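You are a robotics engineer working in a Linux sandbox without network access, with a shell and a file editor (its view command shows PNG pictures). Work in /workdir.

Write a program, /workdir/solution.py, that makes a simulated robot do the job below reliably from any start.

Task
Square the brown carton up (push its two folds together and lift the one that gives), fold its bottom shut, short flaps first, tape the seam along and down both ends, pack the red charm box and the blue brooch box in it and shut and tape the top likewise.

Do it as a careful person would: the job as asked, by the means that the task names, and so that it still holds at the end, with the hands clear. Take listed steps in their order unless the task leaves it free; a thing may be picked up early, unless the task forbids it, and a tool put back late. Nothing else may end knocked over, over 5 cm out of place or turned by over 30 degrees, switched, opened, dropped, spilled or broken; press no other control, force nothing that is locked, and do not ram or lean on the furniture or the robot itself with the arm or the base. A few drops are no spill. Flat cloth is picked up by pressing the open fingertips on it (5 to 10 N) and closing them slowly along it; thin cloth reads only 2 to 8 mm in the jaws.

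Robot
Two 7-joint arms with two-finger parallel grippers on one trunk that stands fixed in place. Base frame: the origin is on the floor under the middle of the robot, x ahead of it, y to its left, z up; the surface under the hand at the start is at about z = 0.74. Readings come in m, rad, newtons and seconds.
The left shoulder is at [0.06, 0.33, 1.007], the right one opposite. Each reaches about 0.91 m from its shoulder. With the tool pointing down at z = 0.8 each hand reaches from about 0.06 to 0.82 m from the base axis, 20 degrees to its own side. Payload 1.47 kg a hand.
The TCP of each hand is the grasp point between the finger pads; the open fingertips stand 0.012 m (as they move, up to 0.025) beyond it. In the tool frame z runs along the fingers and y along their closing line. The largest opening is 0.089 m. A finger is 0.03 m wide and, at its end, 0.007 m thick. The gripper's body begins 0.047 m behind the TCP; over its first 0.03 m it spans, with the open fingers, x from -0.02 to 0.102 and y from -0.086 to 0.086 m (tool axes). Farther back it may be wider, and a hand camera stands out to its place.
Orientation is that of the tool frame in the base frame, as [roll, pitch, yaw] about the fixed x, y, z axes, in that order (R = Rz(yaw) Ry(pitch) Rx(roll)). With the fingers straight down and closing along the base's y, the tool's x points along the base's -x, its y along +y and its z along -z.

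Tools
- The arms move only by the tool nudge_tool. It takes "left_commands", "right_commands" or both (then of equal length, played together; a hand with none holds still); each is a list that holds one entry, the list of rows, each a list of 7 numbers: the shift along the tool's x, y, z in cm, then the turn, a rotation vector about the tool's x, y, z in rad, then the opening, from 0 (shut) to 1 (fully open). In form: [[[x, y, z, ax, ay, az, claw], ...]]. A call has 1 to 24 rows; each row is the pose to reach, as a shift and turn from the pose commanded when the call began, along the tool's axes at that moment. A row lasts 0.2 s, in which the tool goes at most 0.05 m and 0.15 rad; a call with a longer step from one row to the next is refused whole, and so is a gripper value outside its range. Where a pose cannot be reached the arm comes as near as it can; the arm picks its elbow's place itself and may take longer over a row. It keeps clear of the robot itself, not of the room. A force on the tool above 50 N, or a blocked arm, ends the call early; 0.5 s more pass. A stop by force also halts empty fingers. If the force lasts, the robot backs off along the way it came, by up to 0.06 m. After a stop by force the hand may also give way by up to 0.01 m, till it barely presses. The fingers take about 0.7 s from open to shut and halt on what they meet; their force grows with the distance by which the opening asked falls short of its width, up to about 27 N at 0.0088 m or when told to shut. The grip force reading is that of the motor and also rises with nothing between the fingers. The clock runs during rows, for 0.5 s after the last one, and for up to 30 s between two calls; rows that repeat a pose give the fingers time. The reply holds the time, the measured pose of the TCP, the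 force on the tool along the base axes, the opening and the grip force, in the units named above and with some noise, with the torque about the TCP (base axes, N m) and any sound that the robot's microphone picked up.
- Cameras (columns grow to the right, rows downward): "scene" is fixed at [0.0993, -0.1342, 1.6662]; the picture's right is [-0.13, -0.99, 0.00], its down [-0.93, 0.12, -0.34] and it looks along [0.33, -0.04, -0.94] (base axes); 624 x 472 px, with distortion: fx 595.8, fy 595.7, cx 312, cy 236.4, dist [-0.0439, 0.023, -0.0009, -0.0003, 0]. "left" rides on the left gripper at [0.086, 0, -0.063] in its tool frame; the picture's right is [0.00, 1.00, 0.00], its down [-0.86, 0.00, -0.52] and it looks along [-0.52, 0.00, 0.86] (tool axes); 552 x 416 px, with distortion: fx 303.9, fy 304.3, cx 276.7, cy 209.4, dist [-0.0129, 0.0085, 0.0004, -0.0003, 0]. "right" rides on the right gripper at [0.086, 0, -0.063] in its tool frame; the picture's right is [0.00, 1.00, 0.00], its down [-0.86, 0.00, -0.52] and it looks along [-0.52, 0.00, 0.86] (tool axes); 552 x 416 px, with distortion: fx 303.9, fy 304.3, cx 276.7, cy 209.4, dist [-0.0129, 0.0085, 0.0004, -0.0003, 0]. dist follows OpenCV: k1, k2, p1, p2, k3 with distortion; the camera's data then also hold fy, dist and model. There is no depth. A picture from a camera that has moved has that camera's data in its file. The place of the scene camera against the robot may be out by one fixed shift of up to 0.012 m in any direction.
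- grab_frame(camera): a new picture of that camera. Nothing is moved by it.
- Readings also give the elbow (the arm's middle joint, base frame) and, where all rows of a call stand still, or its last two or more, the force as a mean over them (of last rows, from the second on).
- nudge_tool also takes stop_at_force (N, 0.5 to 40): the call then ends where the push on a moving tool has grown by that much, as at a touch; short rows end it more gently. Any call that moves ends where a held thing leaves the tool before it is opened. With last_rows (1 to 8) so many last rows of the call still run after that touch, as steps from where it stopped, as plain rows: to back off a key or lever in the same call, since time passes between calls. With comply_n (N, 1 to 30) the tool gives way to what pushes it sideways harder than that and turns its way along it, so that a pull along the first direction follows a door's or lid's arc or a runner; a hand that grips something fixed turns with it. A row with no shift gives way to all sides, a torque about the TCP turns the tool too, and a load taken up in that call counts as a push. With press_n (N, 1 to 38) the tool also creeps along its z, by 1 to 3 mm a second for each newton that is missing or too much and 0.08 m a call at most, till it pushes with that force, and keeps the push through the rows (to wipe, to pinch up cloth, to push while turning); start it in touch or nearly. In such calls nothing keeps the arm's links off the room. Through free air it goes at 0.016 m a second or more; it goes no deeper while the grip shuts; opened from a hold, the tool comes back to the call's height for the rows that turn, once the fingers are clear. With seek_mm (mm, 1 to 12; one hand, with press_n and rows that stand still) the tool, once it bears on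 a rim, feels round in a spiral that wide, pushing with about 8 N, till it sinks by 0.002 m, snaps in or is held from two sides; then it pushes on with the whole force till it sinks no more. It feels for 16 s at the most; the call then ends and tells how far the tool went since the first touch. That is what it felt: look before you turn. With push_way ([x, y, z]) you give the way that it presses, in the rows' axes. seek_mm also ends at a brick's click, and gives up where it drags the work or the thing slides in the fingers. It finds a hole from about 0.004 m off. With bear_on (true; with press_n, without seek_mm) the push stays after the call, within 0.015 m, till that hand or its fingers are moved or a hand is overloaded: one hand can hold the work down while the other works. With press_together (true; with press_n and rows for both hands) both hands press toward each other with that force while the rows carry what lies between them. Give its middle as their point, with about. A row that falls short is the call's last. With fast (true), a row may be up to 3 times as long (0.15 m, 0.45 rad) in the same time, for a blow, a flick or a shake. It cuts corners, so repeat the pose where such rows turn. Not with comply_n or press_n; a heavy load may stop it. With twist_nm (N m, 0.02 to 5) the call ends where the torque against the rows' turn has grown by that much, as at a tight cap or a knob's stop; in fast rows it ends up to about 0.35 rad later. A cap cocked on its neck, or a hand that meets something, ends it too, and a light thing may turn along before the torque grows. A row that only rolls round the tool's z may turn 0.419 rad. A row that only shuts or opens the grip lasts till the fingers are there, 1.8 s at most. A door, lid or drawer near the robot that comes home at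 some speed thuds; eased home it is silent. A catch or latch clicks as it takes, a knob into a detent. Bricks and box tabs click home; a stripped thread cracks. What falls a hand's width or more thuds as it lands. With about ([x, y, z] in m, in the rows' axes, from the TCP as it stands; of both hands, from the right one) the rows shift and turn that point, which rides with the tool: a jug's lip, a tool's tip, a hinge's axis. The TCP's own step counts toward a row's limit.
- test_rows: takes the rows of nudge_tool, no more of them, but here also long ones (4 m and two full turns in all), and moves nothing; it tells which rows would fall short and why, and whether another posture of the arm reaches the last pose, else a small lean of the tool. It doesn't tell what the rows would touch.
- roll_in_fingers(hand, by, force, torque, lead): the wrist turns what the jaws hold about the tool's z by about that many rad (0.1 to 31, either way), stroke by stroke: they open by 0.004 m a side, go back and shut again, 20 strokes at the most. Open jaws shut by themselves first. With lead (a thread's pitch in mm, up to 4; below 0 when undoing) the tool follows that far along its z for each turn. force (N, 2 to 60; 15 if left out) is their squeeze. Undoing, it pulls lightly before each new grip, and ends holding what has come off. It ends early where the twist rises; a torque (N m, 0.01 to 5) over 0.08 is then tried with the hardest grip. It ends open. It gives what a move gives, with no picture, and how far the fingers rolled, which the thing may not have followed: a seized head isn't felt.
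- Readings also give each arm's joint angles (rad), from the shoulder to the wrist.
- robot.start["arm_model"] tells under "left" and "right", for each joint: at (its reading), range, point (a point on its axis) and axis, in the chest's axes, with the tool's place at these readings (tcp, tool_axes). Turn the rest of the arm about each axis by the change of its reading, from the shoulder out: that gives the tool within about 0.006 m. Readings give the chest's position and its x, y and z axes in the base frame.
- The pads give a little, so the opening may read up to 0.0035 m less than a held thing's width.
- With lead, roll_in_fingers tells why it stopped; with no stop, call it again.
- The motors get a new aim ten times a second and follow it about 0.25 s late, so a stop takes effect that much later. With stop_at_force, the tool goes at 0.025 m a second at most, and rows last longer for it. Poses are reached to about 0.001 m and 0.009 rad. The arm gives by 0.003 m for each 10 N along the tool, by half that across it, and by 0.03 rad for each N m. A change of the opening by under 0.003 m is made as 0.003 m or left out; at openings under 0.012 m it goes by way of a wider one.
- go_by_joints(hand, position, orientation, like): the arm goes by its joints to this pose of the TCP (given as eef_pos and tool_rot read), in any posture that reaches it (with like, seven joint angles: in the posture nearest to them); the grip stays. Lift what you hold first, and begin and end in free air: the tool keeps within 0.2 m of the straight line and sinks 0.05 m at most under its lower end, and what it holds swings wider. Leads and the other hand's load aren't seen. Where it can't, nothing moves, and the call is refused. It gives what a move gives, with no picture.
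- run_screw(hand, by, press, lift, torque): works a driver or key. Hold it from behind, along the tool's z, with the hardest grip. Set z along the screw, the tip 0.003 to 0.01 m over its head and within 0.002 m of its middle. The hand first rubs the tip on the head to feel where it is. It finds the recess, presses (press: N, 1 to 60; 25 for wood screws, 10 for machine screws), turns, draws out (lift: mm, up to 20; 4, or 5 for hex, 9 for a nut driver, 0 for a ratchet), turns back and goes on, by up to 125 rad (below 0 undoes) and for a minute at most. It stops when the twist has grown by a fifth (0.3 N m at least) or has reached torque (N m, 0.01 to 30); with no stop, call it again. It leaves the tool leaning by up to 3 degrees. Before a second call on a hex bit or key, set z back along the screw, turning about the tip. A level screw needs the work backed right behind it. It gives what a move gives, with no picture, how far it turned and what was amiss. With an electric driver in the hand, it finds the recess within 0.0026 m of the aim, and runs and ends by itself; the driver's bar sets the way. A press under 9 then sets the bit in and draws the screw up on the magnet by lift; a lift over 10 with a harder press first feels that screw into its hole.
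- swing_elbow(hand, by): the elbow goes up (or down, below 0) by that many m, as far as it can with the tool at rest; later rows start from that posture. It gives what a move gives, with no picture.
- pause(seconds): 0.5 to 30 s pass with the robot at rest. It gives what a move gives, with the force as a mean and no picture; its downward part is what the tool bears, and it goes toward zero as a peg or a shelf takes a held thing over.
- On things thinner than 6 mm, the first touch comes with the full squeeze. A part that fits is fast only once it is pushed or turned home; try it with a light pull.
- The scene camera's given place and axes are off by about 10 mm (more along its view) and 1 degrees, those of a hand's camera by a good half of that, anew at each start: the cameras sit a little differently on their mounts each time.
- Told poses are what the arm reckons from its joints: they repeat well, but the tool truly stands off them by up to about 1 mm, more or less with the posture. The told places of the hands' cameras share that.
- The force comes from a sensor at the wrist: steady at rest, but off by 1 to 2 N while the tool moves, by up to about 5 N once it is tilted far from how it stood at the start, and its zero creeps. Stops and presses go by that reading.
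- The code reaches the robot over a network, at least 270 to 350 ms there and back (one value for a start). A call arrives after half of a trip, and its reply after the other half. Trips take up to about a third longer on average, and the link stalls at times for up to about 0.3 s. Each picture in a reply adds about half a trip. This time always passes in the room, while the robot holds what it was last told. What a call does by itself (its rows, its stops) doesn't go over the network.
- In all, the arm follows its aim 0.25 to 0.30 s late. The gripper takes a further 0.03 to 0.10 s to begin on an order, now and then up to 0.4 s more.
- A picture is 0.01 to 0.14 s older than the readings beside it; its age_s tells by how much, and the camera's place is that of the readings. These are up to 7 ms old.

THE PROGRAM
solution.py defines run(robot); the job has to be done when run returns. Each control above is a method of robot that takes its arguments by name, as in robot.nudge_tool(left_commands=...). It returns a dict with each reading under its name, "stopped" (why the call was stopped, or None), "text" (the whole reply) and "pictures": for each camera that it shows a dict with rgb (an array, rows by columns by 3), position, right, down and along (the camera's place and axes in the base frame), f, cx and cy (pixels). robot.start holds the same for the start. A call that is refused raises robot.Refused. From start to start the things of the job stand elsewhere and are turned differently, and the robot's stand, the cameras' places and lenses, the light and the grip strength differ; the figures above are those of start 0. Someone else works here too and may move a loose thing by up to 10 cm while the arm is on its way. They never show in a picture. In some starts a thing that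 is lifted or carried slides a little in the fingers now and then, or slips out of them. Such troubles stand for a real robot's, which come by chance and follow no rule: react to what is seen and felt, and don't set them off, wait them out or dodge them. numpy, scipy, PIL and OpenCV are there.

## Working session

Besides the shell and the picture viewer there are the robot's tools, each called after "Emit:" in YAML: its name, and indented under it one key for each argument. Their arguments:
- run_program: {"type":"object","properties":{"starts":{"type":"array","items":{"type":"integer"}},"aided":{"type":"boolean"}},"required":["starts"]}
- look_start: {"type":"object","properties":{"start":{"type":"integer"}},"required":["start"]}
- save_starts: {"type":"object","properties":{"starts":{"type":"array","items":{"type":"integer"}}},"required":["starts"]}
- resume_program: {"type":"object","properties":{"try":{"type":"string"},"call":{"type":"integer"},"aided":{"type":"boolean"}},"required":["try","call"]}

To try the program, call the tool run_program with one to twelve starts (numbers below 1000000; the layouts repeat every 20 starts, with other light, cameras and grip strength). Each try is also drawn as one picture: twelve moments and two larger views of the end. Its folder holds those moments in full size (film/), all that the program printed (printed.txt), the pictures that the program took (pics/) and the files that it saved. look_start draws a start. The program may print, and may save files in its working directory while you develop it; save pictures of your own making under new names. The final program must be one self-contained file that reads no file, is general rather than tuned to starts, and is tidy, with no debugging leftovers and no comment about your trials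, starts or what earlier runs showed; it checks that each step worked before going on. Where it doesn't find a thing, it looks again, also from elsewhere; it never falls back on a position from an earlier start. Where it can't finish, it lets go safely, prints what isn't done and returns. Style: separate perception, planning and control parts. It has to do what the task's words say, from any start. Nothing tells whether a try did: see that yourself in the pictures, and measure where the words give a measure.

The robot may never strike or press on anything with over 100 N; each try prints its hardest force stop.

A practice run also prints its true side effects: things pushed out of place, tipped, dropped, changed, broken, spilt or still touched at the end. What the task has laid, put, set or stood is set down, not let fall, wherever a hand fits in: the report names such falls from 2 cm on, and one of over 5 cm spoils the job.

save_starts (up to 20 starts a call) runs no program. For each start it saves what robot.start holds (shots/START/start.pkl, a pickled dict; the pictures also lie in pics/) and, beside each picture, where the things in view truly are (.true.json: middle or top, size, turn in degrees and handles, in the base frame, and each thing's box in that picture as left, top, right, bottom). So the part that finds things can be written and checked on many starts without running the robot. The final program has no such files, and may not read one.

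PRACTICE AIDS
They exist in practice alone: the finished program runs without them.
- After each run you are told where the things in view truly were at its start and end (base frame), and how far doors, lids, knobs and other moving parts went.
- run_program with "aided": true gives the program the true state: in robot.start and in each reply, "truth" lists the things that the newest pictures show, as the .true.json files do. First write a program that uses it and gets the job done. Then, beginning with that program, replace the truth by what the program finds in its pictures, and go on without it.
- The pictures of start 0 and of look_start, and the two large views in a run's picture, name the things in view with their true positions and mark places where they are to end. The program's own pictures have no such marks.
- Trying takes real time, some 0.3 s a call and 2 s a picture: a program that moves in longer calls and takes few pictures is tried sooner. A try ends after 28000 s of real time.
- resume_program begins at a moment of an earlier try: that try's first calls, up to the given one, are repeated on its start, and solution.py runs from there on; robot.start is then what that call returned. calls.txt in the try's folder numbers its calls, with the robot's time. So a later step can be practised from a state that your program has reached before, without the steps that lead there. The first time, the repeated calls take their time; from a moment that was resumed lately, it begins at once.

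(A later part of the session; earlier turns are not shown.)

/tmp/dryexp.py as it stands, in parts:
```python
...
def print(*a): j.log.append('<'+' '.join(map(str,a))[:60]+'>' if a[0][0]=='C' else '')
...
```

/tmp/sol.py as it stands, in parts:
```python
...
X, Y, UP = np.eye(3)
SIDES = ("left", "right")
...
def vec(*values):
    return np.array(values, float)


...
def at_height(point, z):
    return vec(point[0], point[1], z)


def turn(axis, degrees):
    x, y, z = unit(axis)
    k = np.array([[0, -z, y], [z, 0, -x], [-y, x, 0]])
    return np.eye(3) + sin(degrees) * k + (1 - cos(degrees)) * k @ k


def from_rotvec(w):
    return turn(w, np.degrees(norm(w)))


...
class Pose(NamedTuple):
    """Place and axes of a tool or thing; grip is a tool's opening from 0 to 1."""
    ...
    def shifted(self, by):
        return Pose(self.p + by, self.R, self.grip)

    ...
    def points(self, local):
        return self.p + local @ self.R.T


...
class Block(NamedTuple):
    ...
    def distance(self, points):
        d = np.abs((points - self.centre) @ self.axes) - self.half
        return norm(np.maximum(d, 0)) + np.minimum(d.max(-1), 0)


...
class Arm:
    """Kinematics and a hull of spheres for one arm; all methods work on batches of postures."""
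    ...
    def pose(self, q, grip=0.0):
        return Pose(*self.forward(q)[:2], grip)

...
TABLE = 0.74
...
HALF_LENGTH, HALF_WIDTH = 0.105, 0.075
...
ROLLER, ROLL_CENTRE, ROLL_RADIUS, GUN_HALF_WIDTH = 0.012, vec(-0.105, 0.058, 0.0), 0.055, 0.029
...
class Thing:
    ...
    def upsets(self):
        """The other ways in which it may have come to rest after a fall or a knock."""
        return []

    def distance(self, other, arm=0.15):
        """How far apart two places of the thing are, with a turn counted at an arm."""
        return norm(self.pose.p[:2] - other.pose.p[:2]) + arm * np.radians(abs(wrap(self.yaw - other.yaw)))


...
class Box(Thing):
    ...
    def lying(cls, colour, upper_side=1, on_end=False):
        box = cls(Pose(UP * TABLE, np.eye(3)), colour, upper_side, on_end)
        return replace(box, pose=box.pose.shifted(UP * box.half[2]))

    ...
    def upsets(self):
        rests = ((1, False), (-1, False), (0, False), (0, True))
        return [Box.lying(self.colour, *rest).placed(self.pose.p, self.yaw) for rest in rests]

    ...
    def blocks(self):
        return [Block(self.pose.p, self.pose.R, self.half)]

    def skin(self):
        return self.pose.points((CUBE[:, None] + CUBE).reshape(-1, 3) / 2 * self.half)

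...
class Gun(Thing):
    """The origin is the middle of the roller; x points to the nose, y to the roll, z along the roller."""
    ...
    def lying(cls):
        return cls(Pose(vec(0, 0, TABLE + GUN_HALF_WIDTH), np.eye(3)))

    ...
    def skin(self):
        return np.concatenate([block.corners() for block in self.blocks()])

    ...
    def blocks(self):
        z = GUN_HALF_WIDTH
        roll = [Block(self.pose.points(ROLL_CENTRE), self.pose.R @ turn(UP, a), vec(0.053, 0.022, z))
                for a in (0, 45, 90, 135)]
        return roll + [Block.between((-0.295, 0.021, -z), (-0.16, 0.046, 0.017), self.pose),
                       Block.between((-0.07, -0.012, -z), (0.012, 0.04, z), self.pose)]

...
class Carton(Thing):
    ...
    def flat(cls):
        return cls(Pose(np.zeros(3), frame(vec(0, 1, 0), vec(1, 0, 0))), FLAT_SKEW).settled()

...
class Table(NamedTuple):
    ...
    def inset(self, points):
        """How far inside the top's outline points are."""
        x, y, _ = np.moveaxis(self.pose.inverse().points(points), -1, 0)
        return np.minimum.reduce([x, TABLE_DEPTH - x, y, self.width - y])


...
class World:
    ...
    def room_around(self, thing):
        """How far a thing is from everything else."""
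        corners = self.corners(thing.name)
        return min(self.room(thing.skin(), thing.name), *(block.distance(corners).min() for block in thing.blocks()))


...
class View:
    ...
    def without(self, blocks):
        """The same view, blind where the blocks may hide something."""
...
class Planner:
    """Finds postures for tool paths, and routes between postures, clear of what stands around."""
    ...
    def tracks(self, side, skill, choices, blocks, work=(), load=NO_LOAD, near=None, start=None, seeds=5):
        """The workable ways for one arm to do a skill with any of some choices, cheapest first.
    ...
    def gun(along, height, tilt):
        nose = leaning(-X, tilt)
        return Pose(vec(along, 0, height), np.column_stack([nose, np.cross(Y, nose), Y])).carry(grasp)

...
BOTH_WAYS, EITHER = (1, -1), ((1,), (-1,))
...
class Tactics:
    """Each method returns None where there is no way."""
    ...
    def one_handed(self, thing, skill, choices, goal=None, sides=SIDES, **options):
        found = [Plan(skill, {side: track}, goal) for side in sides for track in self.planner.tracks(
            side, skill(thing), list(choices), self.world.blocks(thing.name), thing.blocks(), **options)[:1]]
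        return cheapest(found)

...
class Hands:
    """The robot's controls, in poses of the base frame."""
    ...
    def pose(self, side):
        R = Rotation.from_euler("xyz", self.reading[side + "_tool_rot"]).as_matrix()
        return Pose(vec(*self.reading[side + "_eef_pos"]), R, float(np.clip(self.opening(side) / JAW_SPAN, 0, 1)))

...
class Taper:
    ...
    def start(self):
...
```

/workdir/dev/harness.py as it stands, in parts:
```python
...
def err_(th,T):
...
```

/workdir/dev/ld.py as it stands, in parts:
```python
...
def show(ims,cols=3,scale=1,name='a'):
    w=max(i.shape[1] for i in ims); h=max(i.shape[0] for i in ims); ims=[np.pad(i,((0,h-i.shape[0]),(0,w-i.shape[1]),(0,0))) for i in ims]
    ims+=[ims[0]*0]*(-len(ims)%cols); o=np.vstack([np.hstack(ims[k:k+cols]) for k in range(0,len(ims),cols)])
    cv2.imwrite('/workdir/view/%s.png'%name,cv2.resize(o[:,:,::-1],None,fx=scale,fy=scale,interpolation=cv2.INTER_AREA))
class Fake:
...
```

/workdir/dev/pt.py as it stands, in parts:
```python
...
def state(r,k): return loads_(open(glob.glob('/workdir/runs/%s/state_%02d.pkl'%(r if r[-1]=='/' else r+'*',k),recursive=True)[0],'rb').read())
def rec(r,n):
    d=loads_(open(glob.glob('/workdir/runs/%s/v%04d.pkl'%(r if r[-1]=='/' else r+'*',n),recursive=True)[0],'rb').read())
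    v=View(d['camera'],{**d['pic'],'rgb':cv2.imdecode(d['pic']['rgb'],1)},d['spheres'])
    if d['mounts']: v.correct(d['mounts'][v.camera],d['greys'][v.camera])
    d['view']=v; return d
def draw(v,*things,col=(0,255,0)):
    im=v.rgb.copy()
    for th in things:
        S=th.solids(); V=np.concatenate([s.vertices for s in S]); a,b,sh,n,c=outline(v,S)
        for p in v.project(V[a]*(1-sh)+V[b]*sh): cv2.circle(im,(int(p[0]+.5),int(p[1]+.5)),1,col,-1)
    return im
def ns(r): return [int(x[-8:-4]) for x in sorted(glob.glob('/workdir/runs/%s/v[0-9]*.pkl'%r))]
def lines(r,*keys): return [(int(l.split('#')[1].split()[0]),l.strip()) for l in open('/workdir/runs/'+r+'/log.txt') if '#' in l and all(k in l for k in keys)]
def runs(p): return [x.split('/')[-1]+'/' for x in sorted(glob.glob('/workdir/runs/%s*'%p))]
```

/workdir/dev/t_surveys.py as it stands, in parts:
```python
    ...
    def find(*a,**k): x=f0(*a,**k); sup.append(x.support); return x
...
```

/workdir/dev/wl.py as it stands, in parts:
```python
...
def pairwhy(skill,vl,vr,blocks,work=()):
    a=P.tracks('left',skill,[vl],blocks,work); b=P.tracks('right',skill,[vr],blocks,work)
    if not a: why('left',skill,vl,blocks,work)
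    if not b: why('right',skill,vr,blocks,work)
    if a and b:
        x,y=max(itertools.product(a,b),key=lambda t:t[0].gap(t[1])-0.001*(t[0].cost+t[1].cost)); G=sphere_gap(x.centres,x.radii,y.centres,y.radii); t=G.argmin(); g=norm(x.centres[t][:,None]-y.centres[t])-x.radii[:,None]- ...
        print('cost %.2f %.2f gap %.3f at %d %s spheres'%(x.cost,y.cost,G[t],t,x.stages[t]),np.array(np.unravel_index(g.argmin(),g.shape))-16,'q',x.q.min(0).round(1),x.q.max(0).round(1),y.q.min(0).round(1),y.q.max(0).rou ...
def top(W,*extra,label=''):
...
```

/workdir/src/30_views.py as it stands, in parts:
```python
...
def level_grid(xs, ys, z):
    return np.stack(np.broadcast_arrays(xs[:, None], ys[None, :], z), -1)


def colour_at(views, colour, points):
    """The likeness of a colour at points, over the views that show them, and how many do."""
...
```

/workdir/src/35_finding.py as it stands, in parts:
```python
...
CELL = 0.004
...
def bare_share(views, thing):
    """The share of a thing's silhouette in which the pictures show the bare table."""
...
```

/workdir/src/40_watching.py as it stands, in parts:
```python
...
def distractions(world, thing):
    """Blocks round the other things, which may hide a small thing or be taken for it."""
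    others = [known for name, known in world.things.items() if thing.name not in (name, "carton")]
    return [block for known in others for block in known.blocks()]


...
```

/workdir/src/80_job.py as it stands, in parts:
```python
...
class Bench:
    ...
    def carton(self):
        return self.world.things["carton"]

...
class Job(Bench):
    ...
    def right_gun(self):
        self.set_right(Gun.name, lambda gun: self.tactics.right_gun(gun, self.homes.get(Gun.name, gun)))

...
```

```bash
cd /workdir && cat dev/ld.py; sed -n 1,200p dev/harness.py | cut -c1-260 | head -90
```

```text
import sys,pickle,time,glob,json,os
exec(''.join(open(f).read() for f in sorted(glob.glob('/workdir/src/[1-8]*.py'))))
np.set_printoptions(precision=3,suppress=True,linewidth=200)
SURV=sorted(glob.glob('/workdir/runs/03[012]_start*/survey.pkl'),key=lambda f:int(f.split('start')[1].split('/')[0]))
def start(s): return pickle.load(open('/workdir/shots/%d/start.pkl'%s,'rb'))
def shot_truth(s):
    T={}
    for f in glob.glob('/workdir/shots/%d/pics/*.true.json'%s):
        d=json.load(open(f)); T.update({t['name']:t for t in (d['things'] if isinstance(d,dict) else d)})
    return T
def survey(f,cal=True):
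    s=int(f.split('start')[1].split('/')[0]); data,T=pickle.load(open(f,'rb')); T={**shot_truth(s),**T}
    views=[View(*d) for d in data]
    if cal:
        c=f[:-4]+'_cal.pkl'
        if not os.path.exists(c): pickle.dump({k:tuple(v) for k,v in calibrate(views).items()},open(c,'wb'))
        fx={k:Pose(*v) for k,v in pickle.load(open(c,'rb')).items()}
        for c in fx:
            own=[v for v in views if v.camera==c]
            for v in own: v.correct(fx[c],(0,0))
            g=table_tint(own)
            for v in own: v.correct(fx[c],g)
    return s,views,T
def show(ims,cols=3,scale=1,name='a'):
    w=max(i.shape[1] for i in ims); h=max(i.shape[0] for i in ims); ims=[np.pad(i,((0,h-i.shape[0]),(0,w-i.shape[1]),(0,0))) for i in ims]
    ims+=[ims[0]*0]*(-len(ims)%cols); o=np.vstack([np.hstack(ims[k:k+cols]) for k in range(0,len(ims),cols)])
    cv2.imwrite('/workdir/view/%s.png'%name,cv2.resize(o[:,:,::-1],None,fx=scale,fy=scale,interpolation=cv2.INTER_AREA))
class Fake:
    def __init__(s,st): s.start=st


# ---------------- dev harness ----------------
import pickle,base64,io,time,traceback,zlib
np.set_printoptions(precision=3,suppress=True,linewidth=200)
G_=globals()
class Pk_(pickle.Pickler):
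    def persistent_id(s,o):
        n=getattr(o,'__name__',None)
        return n if isinstance(n,str) and callable(o) and G_.get(n) is o and getattr(o,'__module__','')==G_['Pose'].__module__ else None
class Un_(pickle.Unpickler):
    def persistent_load(s,n): return Held_ if n=='Held' else G_.get(n)
class Held_(tuple):
    def __new__(c,*a): return Held(*a[:2],a[2] if len(a)>2 else 0.55 if a[0].name=="tape gun" else 1.0)
def dumps_(o): b=io.BytesIO(); Pk_(b).dump(o); return b.getvalue()
def loads_(b): return Un_(io.BytesIO(b)).load()
class Proxy_:
    def __init__(s,r,n,extra): s.r=r; s.n=n; s.start={**extra,**r.start}; s.Refused=r.Refused; s.T={}; s.last=s.start; s.live={}
    def __getattr__(s,k):
        def f(**a):
            s.n+=1
            try: rep=getattr(s.r,k)(**a)
            except s.Refused as e:
                print('   #%d REFUSED'%s.n,k,str(e)[:80],*([a['hand'],vec(*s.last[a['hand']+'_joint angles']),vec(*a['like']),'other',vec(*s.last[other(a['hand'])+'_joint angles'])] if k=='go_by_joints' else [])); raise
            s.last={**s.last,**rep}
            t=rep.get('truth') or []; s.live={x['name']:x for x in (t['things'] if isinstance(t,dict) else t)}; s.T.update(s.live)
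            h=[l for l in rep['text'].split('\n') if l.startswith('heard')]
            open('q.txt','a').write('%d %s %s\n'%(s.n,k,' '.join(str(x) for d in SIDES for x in [*s.last[d+'_joint angles'],*s.last[d+'_wrist_force'],s.last[d+'_opening']])))
            odd=[l for l in rep['text'].split('\n') if l and not l.startswith(('left_','right_','clock','chest','heard','stopped','truth')) and k!='grab_frame']
            if odd: open('odd.txt','a').write('%d %s\n'%(s.n,' | '.join(odd)[:400]))
            if rep['stopped'] or (h and set(h[0][6:].replace(',','').split())-{'rip'}): print('   #%d %s'%(s.n,k),(rep['stopped'] or '')[:70],*h)
            return rep
        return f
def angles_(T):
    g=lambda n:'%.0f'%T['brown carton '+n]['now'] if 'brown carton '+n in T else '?'
    fl=[','.join(g('%s %s flap'%(w,e)) for w in ('left','right','front','back')).replace('-0','0') for e in ('bottom','top')]
    c=T.get('brown carton',{'centre':[0,0]})['centre']
    return 'sk%s %s @%.0f,%.0f'%(g('left wall'),' '.join(e+f for e,f in zip('BT',fl) if set(f)-set('01,?')),c[0]*1000,c[1]*1000)
def err_(th,T):
    n={'carton':'brown carton','red box':'red charm box','blue box':'blue brooch box','tape gun':'red tape gun'}[th.name]
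    if n not in T: return '?'
    c=vec(*T[n]['centre'])
    if th.name=='carton':
        w=th.panels()[[6,9]].mean(1); p=w[norm(w-c).argmin()]; dy=wrap(th.yaw-T[n]['yaw'],90)
    elif th.name=='tape gun': p=th.pose.points(vec(-0.1415,0.0505,0)); dy=wrap(th.yaw-T[n]['yaw'])
    else: p=th.pose.p; dy=wrap(th.yaw-T[n]['yaw']+90,180)
    return '%.0f,%.0f,%.0f/%.1f'%(*(p-c)*1000,dy)
def desc_(c): return '%.0f,%.0f,%.0f sk%.0f %s'%(*c.pose.p[:2]*1000,c.yaw,c.skew,','.join('%.0f'%a for a in c.flaps[c.upper_end]) if c.upper_end else '')
def save_(job,k):
    if not job.world: return
    s=dict(k=k,clock=job.hands.reading['clock'],n=job.hands.robot.n,job={a:getattr(job,a) for a in vars(job) if a not in('hands','planner','eyes','mover','worker','views','approach','troubles')},
           hands={a:getattr(job.hands,a) for a in('aim','load')},eyes={a:getattr(job.eyes,a) for a in('mounts','greys')},
           mover={a:getattr(job.mover,a) for a in('standing_by',)},random=job.planner.random,
           extra={a:job.hands.robot.start[a] for a in('arm_model','chest position','chest axes')})
    open('state_%02d.pkl'%k,'wb').write(dumps_(s))
def spy_(job,R):
    view0=job.hands.view; log=[]
    def view(camera,pic):
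        hulls=[job.hands.arms[s].hull(job.hands.joints(s),hand_spheres(job.hands.pose(s).grip)) for s in SIDES]
        d={**pic,'rgb':cv2.imencode('.png',np.asarray(pic['rgb'],np.uint8))[1]}
        rec=dict(n=R.n,camera=camera,pic=d,spheres=np.concatenate([np.c_[c,r] for c,r in hulls]),T=dict(R.live),world=job.world,held=job.held,tools={s:job.hands.pose(s) for s in SIDES},mounts=job.eyes.mounts,greys=job.eyes.greys)
        open('v%04d.pkl'%R.n,'wb').write(dumps_(rec)); return view0(camera,pic)
    job.hands.view=view
    def wrapg(name,fmt):
        f=G_[name]
        def g(*a,**k):
            r=f(*a,**k); m=fmt(r,*a,**k)
            if m: print('   #%d'%R.n,m)
            return r
        G_[name]=g
    def seen(r,*a,**k):
        if __import__('sys')._getframe(2).f_code.co_name=='close_in': return 'last %s s%.2f d%.0f'%(r.thing.name,r.support,r.thing.distance(a[2][0])*1000)
        if r.thing.name=='carton': return 'see %s s%.2f err %s | %s'%(desc_(r.thing),r.support,err_(r.thing,R.T),angles_(R.T) if R.T else '')
        if r.support<enough_support(r.thing)+0.1 or r.thing.distance(a[2][0])>0.006: return 'see %s s%.2f err %s up %s at %s %.0f'%(r.thing.name,r.support,err_(r.thing,R.T),r.thing.pose.R[2].round(1),r.thing.pose.p[:2],r.thing.yaw)
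    wrapg('follow_up',seen)
    wrapg('tape_shown',lambda r,v,c,e=0:'tape %d %s'%(e,''.join({True:'y',False:'N',None:'?'}[x] for x in r)))
    wrapg('refine_held',lambda r,v,th,pinch:'held %s s%.2f d %s %s err %s'%(th.name,r.support,(th.pose.inverse().carry(r.thing.pose).p*1000).round(0),np.degrees(to_rotvec(th.pose.R.T@r.thing.pose.R)).round(1),err_(r.thing,R.T)))
    ap=job.approach
    def approach(name,planning):
        t0=time.time(); plan,paths=ap(name,planning); th=job.world.things[name]
        print('   #%d at %s cost %.2f %s err %s %s'%(R.n,name,plan.cost,{s[0]:t.choice for s,t in plan.tracks.items() if len(str(t.choice))<50},err_(th,R.T),'-> '+desc_(plan.goal) if isinstance(plan.goal,Carton) else '')); return plan,paths
    job.approach=approach
    be=job.hands.bear
    def bear(ways,force,unloaded,give):
        n=R.n; p={s:job.hands.aim[s].p for s in ways}; r=be(ways,force,unloaded,give); s=list(ways)[0]
        print('     #%d bear %s %.1f/%.1f in %d by %.0f o%.1f %s'%(R.n,s[0],r,force,R.n-n,(job.hands.aim[s].p-p[s])@ways[s]*1000,job.hands.opening(s)*1000,'rip%d'%job.hands.heard.count('rip') if s in job.held else '')); return r
    job.hands.bear=bear
    if VERB_:
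        pl=job.worker.play
        def play(paths,*st,**k):
```

```bash
cd /workdir && sed -n '/^class Planner/,/def route/p' src/50_motion_planning.py; grep -n -A12 "^def carrying_cares" src/*.py | cut -d- -f3- | head -20
```

```text
class Planner:
    """Finds postures for tool paths, and routes between postures, clear of what stands around."""

    def __init__(self, arms):
        self.arms = arms
        self.random = np.random.default_rng(1)

    def tracks(self, side, skill, choices, blocks, work=(), load=NO_LOAD, near=None, start=None, seeds=5):
        """The workable ways for one arm to do a skill with any of some choices, cheapest first.

        Fingers and load may touch the table. The hand may touch the work, the arm's links may not.
        """
        arm, paths = self.arms[side], [skill(*choice) for choice in choices]
        blocks = [*blocks, self.arms[other(side)].pedestal]
        stages = [stage for stage, poses in paths[0].items() for _ in poses]
        paths = [sum(path.values(), []) for path in paths]
        p = np.array([[pose.p for pose in path] for path in paths])
        R = np.array([[pose.R for pose in path] for path in paths])
        hand = np.array([np.r_[hand_spheres(pose.grip), load] for pose in paths[0]])
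        body = len(hand[0]) - len(load) - FINGER_SPHERES
        tool = p[:, :, None] + hand[..., :3] @ R.swapaxes(-1, -2)
        gaps = block_gaps(tool, hand[0, :, 3], blocks)
        gaps[..., :body] = np.minimum(gaps[..., :body], tool[..., :body, 2] - hand[0, :body, 3] - TABLE) - 0.003
        room = gaps.min((1, 2))
        stretch = norm(p - 0.22 * R[..., 2] - arm.shoulder)
        index = np.flatnonzero((room > 0) & (stretch.max(1) < 0.76) & (stretch.min(1) > 0.16))
        if not len(index):
            return []
        if start is None:
            q, index = arm.seeds(p[index, 0], R[index, 0], seeds).reshape(-1, 7), np.repeat(index, seeds)
        else:
            q = np.tile(start, (len(index), 1))
        postures = np.zeros((len(index), 0, 7))
        for t in range(p.shape[1]):
            fresh = t == 0 and start is None
            q, miss = arm.solve(p[index, t], R[index, t], q, 8 if fresh else 4,
                                0.1 * fresh * (np.arange(len(q)) % 2)[:, None])
            good = (miss < 0.001) & (arm.leeway(q) > 0.12)
            q, index, postures = q[good], index[good], np.concatenate([postures, q[:, None]], 1)[good]
            if not len(index):
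                return []
        centres, radii = arm.hull(postures, hand)
        links = slice(Arm.TRUNK, len(Arm.LINKS))
        link_room = np.minimum(block_gaps(centres[..., links, :], radii[links], [*blocks, *work]),
                               centres[..., links, 2] - radii[links] - TABLE).min((1, 2)) - 0.008
        room = np.minimum(room[index], np.minimum(link_room, self_gap(centres, radii).min(1) + 0.01))
        travel = 0.05 + 4 * norm(np.diff(p, axis=1)) + norm(to_rotvec(R[:, 1:] @ R[:, :-1].swapaxes(-1, -2)))
        haste = np.abs(np.diff(postures, axis=1)).max(2) / travel[index]
        cost = (np.abs(postures - arm.REST).max(1) @ vec(0.15, 0.2, 0.2, 0.15, 0.12, 0.08, 0.05)
                + 4 * np.maximum(0, 0.45 - arm.leeway(postures).min(1))
                + 2 * np.maximum(0, 0.9 - postures[..., 3].min(1))
                + 0.5 * np.maximum(0, haste.max(1, initial=0) - 1.5)
                + 30 * np.maximum(0, 0.02 - room))
        if near is not None:
            cost += 0.06 * norm(postures[:, 0] - near)
        return [Track(choices[index[i]], stages, postures[i], centres[i], radii, cost[i])
                for i in np.argsort(cost) if room[i] > 0]

    def pair(self, skill, variants, blocks, work=(), depth=12):
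        """The cheapest tracks, by side, for a skill whose two roles the arms share; None if there are none."""
        pairs = []
        for role in (1, -1):
            left = self.tracks("left", skill, [(role, *v) for v in variants], blocks, work)
            right = left and self.tracks("right", skill, [(-role, *v) for v in variants], blocks, work)
            pairs += itertools.product(left[:depth], right[:depth])
        for a, b in sorted(pairs, key=lambda two: two[0].cost + two[1].cost):
            if a.gap(b) > 0.004:
                return {"left": a, "right": b}
        return None

    def route(self, side, start, goal, hand, blocks, other_hull, cares=()):
src/50_motion_planning.py:171:def carrying_cares(grasp, table):
    """A load is never turned over, and is best carried level and low over the table, in case it slips."""
    def upright(R):
        return (R @ grasp.R[2])[..., 2]

    return (lambda p, R: upright(R) + 0.3, lambda p, R: table.inset(p) - 0.04,
            lambda p, R: TABLE + 0.33 - p[..., 2], lambda p, R: upright(R) - cos(25))


def camera_pose(eye, target, roll, grip=1.0):
    """The tool pose for a picture from eye toward target; with no roll the picture's top is ahead."""
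    axes = frame(target - eye, vec(0.0, -1.0, 0.0)) @ turn(UP, roll)
    return Pose(eye, axes).carry(CAMERA_MOUNT.inverse()).gripping(grip)
```

```bash
cd /workdir && sed -n '/^def run(robot)/,$p' dev/harness.py | cut -c1-240; cat > dev/t_right.py <<'E'
exec(open('/workdir/dev/pt.py').read())
def setup(r,k):
    s=state(r,k); J=s['job']; arms={d:Arm(d,s['extra']) for d in SIDES} if 0 else Hands(Fake({**start(0),**s['extra']})).arms
    return J,Planner(arms)
if __name__=='__main__':
  for r,k in (('097_start202/',29),('097_start218/',24)):
    J,P=setup(r,k); W=J['world']; gun=W.things['tape gun']; T=Tactics(P,W); home=J['homes']['tape gun']
    print(r,'gun',gun.pose.p,gun.yaw,gun.upper_side,'home',home.pose.p,home.yaw,'room',W.room_around(gun),'inset',W.table.inset(gun.pose.points(ROLL_CENTRE)))
    print(' blocks',[round(float(b.distance(gun.skin()).min()),3) for b in W.blocks('tape gun')])
    stay=T.one_handed(gun,lambda seen:partial(righting,[seen]*12),list(itertools.product(BOTH_WAYS,(0,20,40))),seeds=8)
    print(' grasp in place',stay and (stay.cost,{s:t.choice for s,t in stay.tracks.items()}))
    t=time.time(); print(' right',T.right_gun(gun,home),time.time()-t)
E
python3 dev/t_right.py
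```

```text
def run(robot):
    import builtins
    def print_(*a):
        with open('log.txt','a') as f: builtins.print(*a,file=f)
        if str(a[0])[:4] in('Coul','Not ','FAIL','end '): builtins.print(' '.join(map(str,a))[:600 if a[0][:4]=='FAIL' else 130])
    G_['print']=print_
    S=min((loads_(zlib.decompress(base64.b64decode(s))) for s in STATE_),key=lambda S:abs(S.get('clock',0)-robot.start['clock'])) if STATE_ else None
    R=Proxy_(robot,S['n'] if S else 0,S['extra'] if S else {}); job=Job(R); k0=0
    if S:
        k0=S['k']; vars(job).update(S['job']); vars(job.hands).update(S['hands']); vars(job.eyes).update(S['eyes']); vars(job.mover).update(S['mover']); job.planner.random=S['random']; job.adopt(job.world)
        for d,h in job.held.items(): job.mover.cares[d]=carrying_cares(h.grasp,job.world.table)
        if S['job'].get('gun_home'): job.homes['tape gun']=S['job']['gun_home']
    spy_(job,R); t0=time.time()
    if 'PRE_' in G_: PRE_(job,R)
    if 'EXP_' in G_: return EXP_(job,R)
    for k,(name,step) in enumerate(job.steps()):
        if k<k0: continue
        if k: save_(job,k)
        if k>=END_: break
        print('[%d] %s #%d t=%.0f real %.0f cpu %.0f'%(k,name,R.n,job.hands.reading['clock'],time.time()-t0,time.process_time()))
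        try:
            if hasattr(job,'attempt') and RETRY_:
                if not job.attempt(name,step): job.give_up(); break
            else: step()
        except Exception as e:
            print('FAIL #%d'%R.n,repr(e) if isinstance(e,Setback) else traceback.format_exc()[-900:]); break
    else: save_(job,17)
    print('end #%d t=%.0f real %.0f'%(R.n,job.hands.reading['clock'],time.time()-t0))
097_start202/ gun [ 0.378 -0.337  0.765] -70.32272440788836 -1 home [ 0.53  -0.549  0.769] 1.2626355113894976 room 0.005849180157556241 inset 0.08898129516017173
 blocks [0.06, 0.275, 0.211, 0.311, 0.419, 0.334, 0.427, 0.006]
 grasp in place (np.float64(0.9025681285982068), {'left': (1, 20)})
 right None 3.826817750930786
097_start218/ gun [ 0.659 -0.168  0.765] 101.8944796825552 -1 home [ 0.693 -0.51   0.769] -0.7790884547363669 room -0.0034866708599928242 inset 0.2417483226024119
 blocks [0.475, 0.686, -0.003, 0.086, 0.184, 0.226, 0.266, 0.046, 0.335, 0.273]
 grasp in place None
 right None 4.362896203994751
```

```bash
cd /workdir && cat > dev/t_tilt.py <<'E'
exec(open('/workdir/dev/pt.py').read())
@dataclass(frozen=True)
class PG(Gun):
    def varied(self,x):
        R=from_rotvec(x[3:]); c=self.pose.points(ROLL_CENTRE)
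        return replace(self,pose=Pose(c+x[:3]+R@(self.pose.p-c),R@self.pose.R))
    def doubts(self): return vec(.02,.02,.02,.2,.2,.2)
def props(gun):
    out=[]
    for roll in (0,90,180,-90):
        for pitch,z in ((0,0.015),(25,0),(-25,0),(55,0),(0,0.1)):
            g=PG(Pose(gun.pose.p,turn(UP,gun.yaw)@turn(Y,pitch)@turn(X,roll)))
            out.append(replace(g,pose=g.pose.shifted(UP*(TABLE+z-g.skin()[:,2].min()))))
    return out
if __name__=='__main__':
  ims=[]
  for r,n in (('097_start200/',431),('097_start206/',248),('097_start211/',772),('097_start213/',550),('097_start202/',746),('097_start218/',263)):
    D=[rec(r,k) for k in range(n-2,n+1)]; W=D[0]['world']; g=Gun.lying(); views=[d['view'].without(distractions(W,g)) for d in D]; T={k:v for d in D for k,v in d['T'].items()}
    t=time.time(); flat=max((find(views,u,W.table) for u in g.upsets()),key=lambda s:s.support); t1=time.time()
    S=sorted((find(views,u,W.table) for u in props(g)),key=lambda s:4*bare_share(views,s.thing)-s.support)
    print(r,T['red tape gun']['centre'],T['red tape gun']['size'],'flat %.2f'%flat.support,'%.0f s %.0f s'%(t1-t,time.time()-t1))
    for s in S[:3]: print('   %.2f %.2f'%(s.support,bare_share(views,s.thing)),err_(s.thing,T),s.thing.pose.R[2])
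    ims+=[draw(v,S[0].thing) for v in views]
  show(ims[:12],3,0.8)
E
python3 dev/t_tilt.py; nproc
```

```text
097_start200/ [0.566, 0.078, 0.78] [0.307, 0.125, 0.058] flat 0.48 1 s 4 s
   0.89 0.00 0,-0,3/-0.2 [ 0.164 -0.266  0.95 ]
   0.88 0.00 0,-0,4/0.4 [ 0.154 -0.263  0.952]
   0.87 0.00 1,0,3/0.8 [ 0.13  -0.257  0.958]
2Traceback (most recent call last):
  File "/workdir/dev/t_tilt.py", line 21, in <module>
    print(r,T['red tape gun']['centre'],T['red tape gun']['size'],'flat %.2f'%flat.support,'%.0f s %.0f s'%(t1-t,time.time()-t1))
            ~^^^^^^^^^^^^^^^^
KeyError: 'red tape gun'
```

```bash
cd /workdir && sed -i "s/T={k:v for d in D for k,v in d\['T'\].items()}/T={k:v for m in ns(r) if n-45<m<=n for k,v in rec(r,m)['T'].items()}/" dev/t_tilt.py && python3 dev/t_tilt.py
```

```text
097_start200/ [0.566, 0.078, 0.78] [0.307, 0.125, 0.058] flat 0.48 1 s 4 s
   0.89 0.00 0,-0,3/-0.2 [ 0.164 -0.266  0.95 ]
   0.88 0.00 0,-0,4/0.4 [ 0.154 -0.263  0.952]
   0.87 0.00 1,0,3/0.8 [ 0.13  -0.257  0.958]
097_start206/ [0.692, -0.011, 0.824] [0.307, 0.125, 0.058] flat 0.42 1 s 4 s
   0.68 0.10 1,-0,-4/-0.4 [-0.594 -0.804  0.022]
   0.68 0.10 1,-0,-4/-0.5 [-0.585 -0.811  0.03 ]
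   0.67 0.10 1,0,-4/-0.4 [-0.6   -0.8    0.026]Traceback (most recent call last):
  File "/workdir/dev/t_tilt.py", line 21, in <module>
    print(r,T['red tape gun']['centre'],T['red tape gun']['size'],'flat %.2f'%flat.support,'%.0f s %.0f s'%(t1-t,time.time()-t1))
            ~^^^^^^^^^^^^^^^^
KeyError: 'red tape gun'
```

View /workdir/view/a.png

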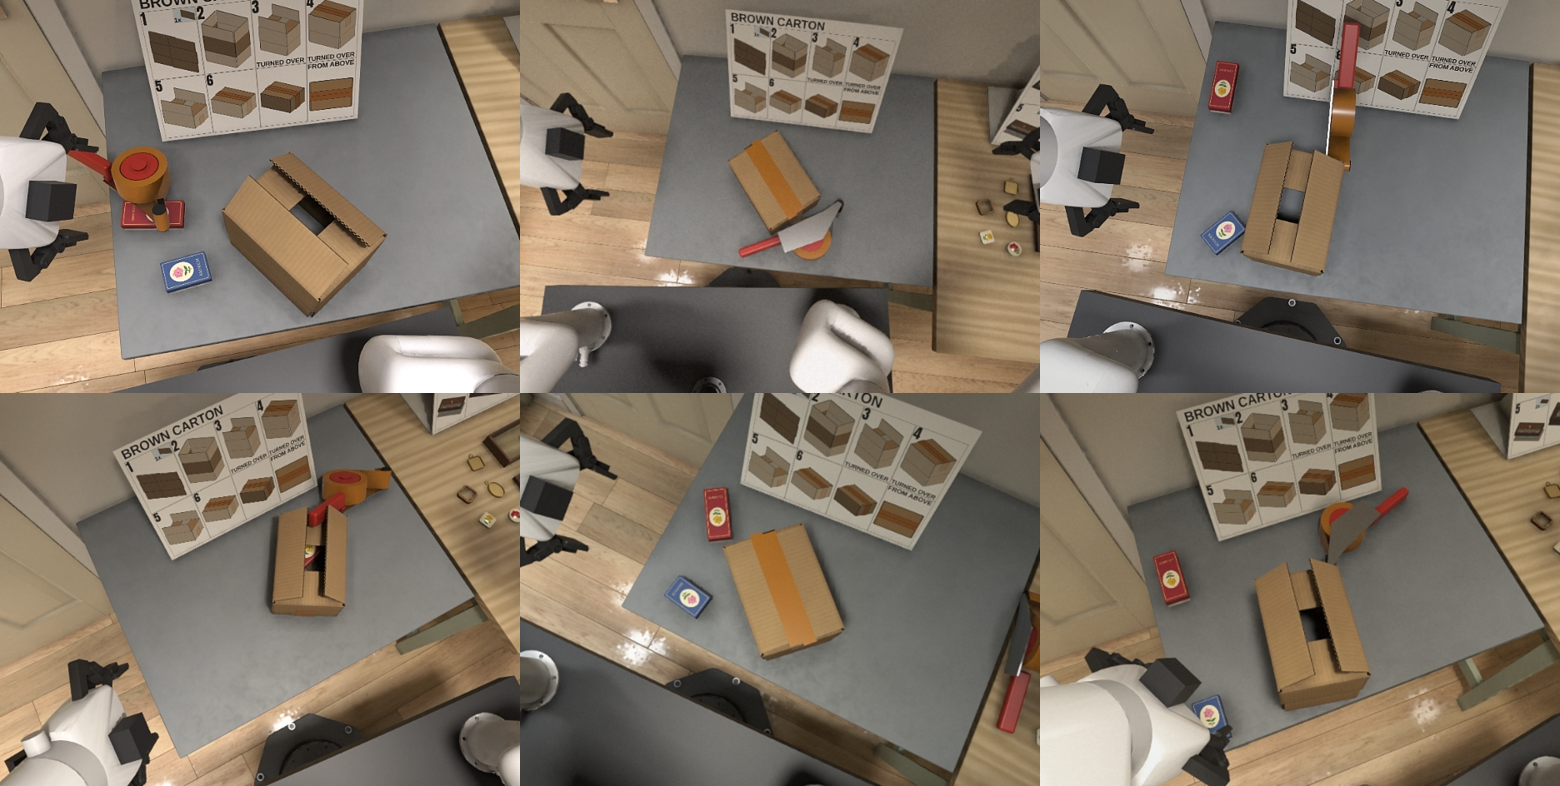

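```bash
cd /workdir && sed -i "s/n-45<m<=n/n-90<m<=n/; s/T\['red tape gun'\]\['centre'\],T\['red tape gun'\]\['size'\],//" dev/t_tilt.py && python3 dev/t_tilt.py | tail -16
```

```text
097_start211/ flat 0.40 1 s 4 s
   0.82 0.00 147,89,41/-74.3 [-0.424 -0.347  0.836]
   0.76 0.00 140,82,44/-35.7 [-0.58   0.077 -0.811]
   0.43 0.04 163,95,26/-77.2 [ 0.031  0.181 -0.983]
097_start213/ flat 0.49 1 s 4 s
   0.40 0.11 -3,27,65/-0.8 [ 0.079  0.11  -0.991]
   0.57 0.23 4,-17,-4/-2.5 [ 0.221  0.135 -0.966]
   0.44 0.21 -4,14,36/-8.0 [-0.189  0.076 -0.979]
097_start202/ flat 0.80 1 s 3 s
   0.89 0.00 8,4,2/-1.9 [ 0.056  0.033 -0.998]
   0.00 0.00 -420,225,135/69.0 [0. 1. 0.]
   0.67 0.25 9,10,30/-0.2 [ 0.266  0.111 -0.957]
097_start218/ flat 0.87 1 s 4 s
   0.94 0.00 186,160,-3/106.6 [ 0.046  0.153 -0.987]
   0.54 0.04 182,158,2/105.9 [ 0.037  0.988 -0.149]
   0.68 0.08 166,152,25/115.9 [ 0.246  0.215 -0.945]
```

```bash
cd /workdir && cat dev/ed.py; grep -n "def toward" -A4 src/10_geometry.py; grep -n "def glide" -A4 src/55_skills.py; sed -n '/^class Table/,/^ROBOT_STAND/p' src/25_things.py; cat dev/faults.py | cut -c1-220 | head -40
```

```text
import glob,os
def P(f):
    return '/workdir/'+f if os.path.exists('/workdir/'+f) else glob.glob('/workdir/src/%s*'%f)[0]
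def sub(f,a,b):
    f=P(f); s=open(f).read(); assert s.count(a)==1,(f,a[:60],s.count(a)); open(f,'w').write(s.replace(a,b))
def between(f,a,b,new):
    f=P(f); s=open(f).read(); i=s.index(a); j=s.index(b,i+1) if b else len(s); open(f,'w').write(s[:i]+new+s[j:])
124:    def toward(self, goal, t):
125-        R = self.R @ from_rotvec(to_rotvec(self.R.T @ goal.R) * t)
126-        return Pose(self.p + (goal.p - self.p) * t, R, self.grip + (goal.grip - self.grip) * t)
127-
128-    def carry(self, local):
21:def glide(start, goal, t):
22-    """A level frame part of the way between two things' places; it turns by the shorter way."""
23-    return Pose(at_height(start.pose.p * (1 - t) + goal.pose.p * t, TABLE),
24-                turn(UP, start.yaw + t * wrap(goal.yaw - start.yaw)))
25-
class Table(NamedTuple):
    """x runs from the near edge away from the robot, y from the right edge to the left."""
    pose: Pose
    width: float

    def inset(self, points):
        """How far inside the top's outline points are."""
        x, y, _ = np.moveaxis(self.pose.inverse().points(points), -1, 0)
        return np.minimum.reduce([x, TABLE_DEPTH - x, y, self.width - y])


ROBOT_STAND = [Block.between((-0.3, -0.6, 0.0), (0.17, 0.6, TABLE)),
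# faults.py F step0 step1 seeds runs...  : dry-run with injected drops (d) / moves (m) of boxes (b) / gun (g) from saved states
import os,sys; os.environ['F']=sys.argv[1]; A=sys.argv[2:]
exec(open('/workdir/dev/dry.py').read().split("if __name__")[0]); exec(open('/workdir/dev/harness.py').read().split('def angles_')[0])
pr=print; ims=[]; bad=[]
for r in sum([sorted(glob.glob('/workdir/runs/%s*'%a)) for a in A[3:]],[]):
  for seed in range(*map(int,A[2].split(':'))):
    f=r+'/state_%02d.pkl'%int(A[0])
    if not os.path.exists(f): continue
    S=loads_(open(f,'rb').read()); k=int(r.split('start')[1]); j=Dry(Kin(k)); j.log=[]; j.done=set(); j.r=np.random.default_rng(k+1000*seed); TRUE.clear()
    vars(j).update({a:b for a,b in S['job'].items() if a in vars(j)}); j.adopt(j.world); j.mover.blocks=lambda:ROBOT_STAND; j.mover.stand_by(); j.adopt(j.world); t0=time.time()
    def print(*a): j.log.append('<'+str(a[0]).split(': ')[-1][:50]+'>')
    try: ok=all(j.attempt(*st) for st in j.steps()[int(A[0]):int(A[1])])
    except Exception: ok=False; j.log.append(traceback.format_exc()[-500:])
    print=pr
    if ok and not os.environ.get('L'): print('ok%.0f'%(time.time()-t0),end=' ',flush=True); continue
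    print('\n',k,seed,ok,'%.0fs'%(time.time()-t0),*[x[-22:] for x in j.log if x[0] in 'DR<' and x!='<>'][:5],flush=True)
    if not ok: ims.append(top(j.world,label='%d/%d'%(k,seed))); bad.append((k,seed,j.world,j.homes))
while len(ims)%4: ims.append(ims[0]*0+255)
if ims: cv2.imwrite('/workdir/view/f_%s.png'%sys.argv[1],np.vstack([np.hstack(ims[i:i+4]) for i in range(0,len(ims),4)])[...,::-1])
open('/tmp/bad_%s.pkl'%sys.argv[1],'wb').write(dumps_(bad))
```

```bash
cd /workdir && cat dev/dry.py | cut -c1-230; grep -n "^#\|thud\|DROP\|saved 2[34]" runs/097_start210/log.txt | tail -5; python3 - <<'E'
exec(open('/workdir/dev/pt.py').read())
r='097_start210/'; N=[n for n in ns(r) if 636<n<650]; print(N)
show([rec(r,n)['view'].rgb for n in (640,641,N[3] if 0 else [n for n in N if n>642][0])],3,0.8)
E
```

```text
# kinematic dry run of the real Job: python3 dev/dry.py <starts>  (start>=100: layout s%20 jittered)
exec(open('/workdir/dev/wl.py').read())
import traceback
V=os.environ.get('V')
class Kin:
    class Refused(Exception): pass
    def __init__(s,k):
        s.start=start(k%20); s.h=Hands(Fake(s.start)); s.q={d:s.h.joints(d) for d in SIDES}; s.cmd={d:s.h.pose(d) for d in SIDES}; s.n=0; s.gap=(1,0)
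    def rep(s):
        s.n+=1; r=dict(text='heard: rip, snap',stopped=None)
        for d in SIDES:
            p=s.h.arms[d].pose(s.q[d]); r.update({d+'_eef_pos':p.p,d+'_tool_rot':Rotation.from_matrix(p.R).as_euler('xyz'),d+'_joint angles':s.q[d],d+'_opening':s.cmd[d].grip*JAW_SPAN})
        return r
    def pause(s,**k): return s.rep()
    def go_by_joints(s,hand,like,**k): s.q[hand]=vec(*like); s.cmd[hand]=s.h.arms[hand].pose(s.q[hand],s.cmd[hand].grip); return s.rep()
    def nudge_tool(s,**k):
        for d in SIDES:
            c=s.cmd[d]
            for r in k.get(d+'_commands',[[]])[0]:
                p=c.carry(Pose(vec(*r[:3])/100,Rotation.from_rotvec(r[3:6]).as_matrix(),r[6])); s.q[d],_=s.h.arms[d].solve(p.p,p.R,s.q[d],3); s.cmd[d]=p
        return s.rep()
rng=np.random.default_rng(0)
TRUE={}; F=os.environ.get('F')
def refine(views,thing): return Sighting(thing,0.0 if thing.name in TRUE else 1.0)
def tape_shown(*a): return [None]
def follow_up(views,world,guesses,anywhere=False):
    g=guesses[0]
    if g.name in TRUE: return Sighting(TRUE.pop(g.name),1.0)
    return Sighting(g.moved(*rng.normal(size=3)*(0.003,0.003,1.0)) if len(guesses)>1 else g,1.0)
Hands.bear=lambda s,w,f,*a:f
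Hands.holds=lambda s,d:bool(len(s.load[d])) or sys._getframe(1).f_code.co_name!='withdraw'
Eyes.look=lambda s,*c:[]
def grasp_(self,paths,width): pass
Worker.grasp=grasp_
Worker.square=lambda s,p:s.play(p,'down','pop','rise','pin','overfold','back','leave')
def jitter(k):
    r=np.random.default_rng(k); W,_=world(k%20)
    if k<100: return W
    for n in list(W.things):
        for _ in range(200):
            t=W.things[n].moved(*r.normal(size=3)*{'carton':(0.02,0.03,25),'tape gun':(0.02,0.015,6)}.get(n,(0.04,0.04,60)))
            c=np.concatenate([b.corners() for b in t.blocks()]); c=np.concatenate([(c[:,None]*a+c*(1-a)).reshape(-1,3) for a in (0,.17,.33,.5)])
            if W.room(c,n)>0.006 and W.table.inset(c).min()>(-0.02 if n=='carton' else 0.015): W.things[n]=t; break
    return W
class Dry(Job):
    def survey(s): list(s.tour()); s.adopt(jitter(s.k))
    def present_grasp(s,d): return s.held[d].grasp
    def is_inside(s,b): return b.name not in s.lost and b.name not in s.world.things
    def scatter(s,th,spread,upset):
        W=s.world
        for i in range(2000):
            t=th.upsets()[s.r.choice(len(th.upsets()),p=[.6,.2,.2] if isinstance(th,Box) else [.4,.3,.15,.15])] if upset else th
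            t=t.moved(*s.r.normal(size=3)*(spread*(1+i/100),spread*(1+i/100),40 if upset else 10))
            c=np.concatenate([b.corners() for b in t.blocks()]); c=np.concatenate([(c[:,None]*a+c*(1-a)).reshape(-1,3) for a in (0,.17,.33,.5)])
            if W.room(c,t.name)>0.002 and W.table.inset(c).min()>-0.01: return t
    def fault(s,kind,name):
        key=(kind,name,len(s.packed))
        if not F or kind not in F or ('b' if 'box' in name else 'g' if 'gun' in name else 'c') not in F or key in s.done: return False
        s.done.add(key); return True
    def drop(s,d):
        th=s.held[d].thing; now=s.in_hand(d); u=s.r.uniform(); t=s.scatter(th.placed(th.pose.p*(1-u)+s.carton.pose.p*u,th.yaw+u*wrap(now.yaw-th.yaw)),0.04,True)
        TRUE[th.name]=t; s.lost[th.name]=s.let_go(d); s.log.append('DROP%d'%t.upper_side); s.last=(copy(s.world).having(t),); raise Setback('')
    def right_gun(s):
        u=s.locate(Gun.name).upper_side; super().right_gun(); g=s.lost[Gun.name]; s.log.append('R%d>%d'%(u,g.upper_side))
    def sound_grasp(s,d,lee):
        if s.fault('d',s.held[d].thing.name): s.drop(d)
        return super().sound_grasp(d,lee)
    def approach(s,name,planning):
        if name in s.world.things and s.fault('m',name): TRUE[name]=s.scatter(s.world.things[name],0.045,False); s.log.append('MOVE'); s.last=(s.world.having(TRUE[name]),)
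        plan,paths=super().approach(name,planning); f=getattr(plan.skill(s.world.things[name]),'func').__name__
        s.log.append('%s%s'%(f[:4],'' if plan.cost<1 else ' %.1f'%plan.cost)); 
        if V: print(s.log[-1],plan.goal and (plan.goal.pose.p,plan.goal.yaw),'%.0f'%(time.time()-t0),flush=True)
        return plan,paths
    def tape_is_missing(s):
        pc=s.mover.point_camera; n=[]
        def f(side,eye,t,*a): r=pc(side,eye,t,*a); n.append('y' if r else '.'); return r
        s.mover.point_camera=f; r=super().tape_is_missing(); del s.mover.point_camera; s.log.append(''.join(n)); return r
    def tape(s,e): s.log.append('TAPE %.1f'%worst(s.tactics.tape(s.carton))); super().tape(e)
if __name__=='__main__':
  for k in map(int,sys.argv[1:]):
    R=Kin(k); j=Dry(R); j.k=k; j.log=[]; j.done=set(); j.r=np.random.default_rng(k+1000*int(os.environ.get('S',0))); t0=time.time(); pr=print
    def print(*a,**kw): pr(*a,**kw) if V else j.log.append('<'+' '.join(map(str,a))[:110]+'>')
    try: j.do()
    except Exception: j.log.append(traceback.format_exc()[-700:])
    print=pr; print(k,'n%d %.0fs'%(R.n,time.time()-t0),*j.log,flush=True)
86:   #484 nudge_tool  heard: thud
87:   #485 DROP blue box leg 0 hop 6/7 at [ 0.482 -0.047  0.981]
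88:   Could not pack the blue box yet: the left arm did not get through: TESTDROP held thing left
89:   #485 saved 23
97:   #541 saved 24
[637, 638, 639, 640, 641, 642, 645, 648, 649]
```

View /workdir/view/a.png

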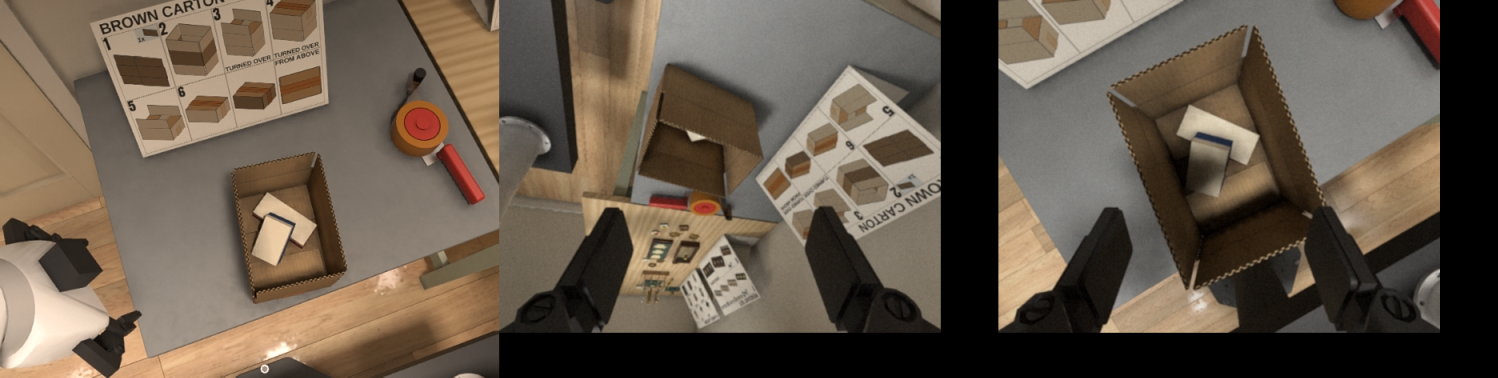

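```bash
cd /workdir && grep -n "cream" src/30_views.py; sed -n '/def likeness/,/^$/p' src/30_views.py; sed -n '/^def colour_at/,/^$/p' src/30_views.py; cat > dev/t_inside.py <<'E'
exec(open('/workdir/dev/pt.py').read())
def area(view,carton,cols):
    spots = level_grid(np.arange(-HALF_LENGTH, HALF_LENGTH, CELL), np.arange(-HALF_WIDTH, HALF_WIDTH, CELL), 0.032)
    spots = at_height(carton.pose.p, carton.floor_height) + spots @ turn(UP, carton.yaw).T
    return [colour_at([view], c, spots)[0].sum()*CELL**2*1e4 for c in cols]
for r in runs('094')+runs('097'):
    out=[]
    for key in ('[10]','[11]','[12]'):
        L=lines(r,key)
        if not L: continue
        N=[n for n in ns(r) if n<=L[0][0]][-4:]; D=[rec(r,n) for n in N]; c=state(r,int(key[1:3]))['job']['world'].things['carton']
        A=max((area(d['view'],c,('red','blue','cream')) for d in D[1:]),key=sum); out.append('%3.0f,%3.0f,%3.0f'%tuple(A))
    print(r,' | '.join(out))
r='097_start210/'; c=state(r,26)['job']['world'].things['carton']; print([np.round(area(rec(r,n)['view'],c,('red','blue','cream'))) for n in (640,641,642,645)])
E
python3 dev/t_inside.py
```

```text
8:           "blue": (-120, 22, (0.14, 0.24, 3, 4)), "cream": (62, 20, (0.04, 0.08, 0.24, 0.32))}
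43:            if colour == "cream":
    def likeness(self, colour):
        """From 0 to 1, how well each pixel has that colour."""
        if colour not in self.maps:
            hue, spread, strengths = COLOURS[colour]
            x, y = np.moveaxis(self.tint - self.grey, 2, 0)
            off = np.abs(wrap(np.degrees(np.arctan2(y, x)) - hue))
            like = np.interp(np.hypot(x, y), strengths, (0, 1, 1, 0)) * np.clip(2 - off / spread, 0, 1)
            if colour == "cream":
                like = np.maximum(like, self.soft.min(2) > OVEREXPOSED)
            self.maps[colour] = like.astype(np.float32)
        return self.maps[colour]

def colour_at(views, colour, points):
    """The likeness of a colour at points, over the views that show them, and how many do."""
    total, count = 0, 0
    for view in views:
        pixels = view.project(points)
        seen = view.sample(view.clear, pixels)
        total, count = total + seen * view.sample(view.likeness(colour), pixels), count + seen
    return total / np.maximum(count, 1), count

094_start142/   0,  0,  4 |  21,  0, 21 |  21, 27, 42
094_start145/   0,  0,  6 |  51,  0, 18 |  51, 17, 34
094_start146/   0,  0,  7 |  50,  0, 17 |  50, 24, 41
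094_start147/   0,  0,  1 |  27,  0, 17 |  27, 19, 27
094_start148/   0,  0, 10 |  26,  0, 24 |  26, 22, 45
094_start149/   0,  0,  2 |  41,  0, 12 |  41, 28, 31
097_start200/ 
097_start201/   0,  0,  7 |  49,  0, 16 |  50, 22, 35
097_start202/   0,  0,  7 |   0,  0, 72 |   1, 23, 96
097_start203/   0,  0,  3 |  44,  0, 10 |  45, 25, 26
097_start204/   0,  0,  5 |  49,  0, 14 |  50,  0, 74
097_start206/ 
097_start208/   0,  0,  6 |  57,  0, 15 |  57, 17, 34
097_start210/   0,  0,  7 |   2,  0, 73
097_start211/   0,  0,  6 |  47,  0, 16 |  48, 26, 36
097_start213/ 
097_start215/   0,  0, 14 |   0,  0, 68 |   1, 26, 89
097_start218/ 
[array([  1.,   1., 106.], dtype=float32), array([ 0.,  0., 14.], dtype=float32), array([0., 0., 0.], dtype=float32), array([ 1.,  4., 94.], dtype=float32)]
```

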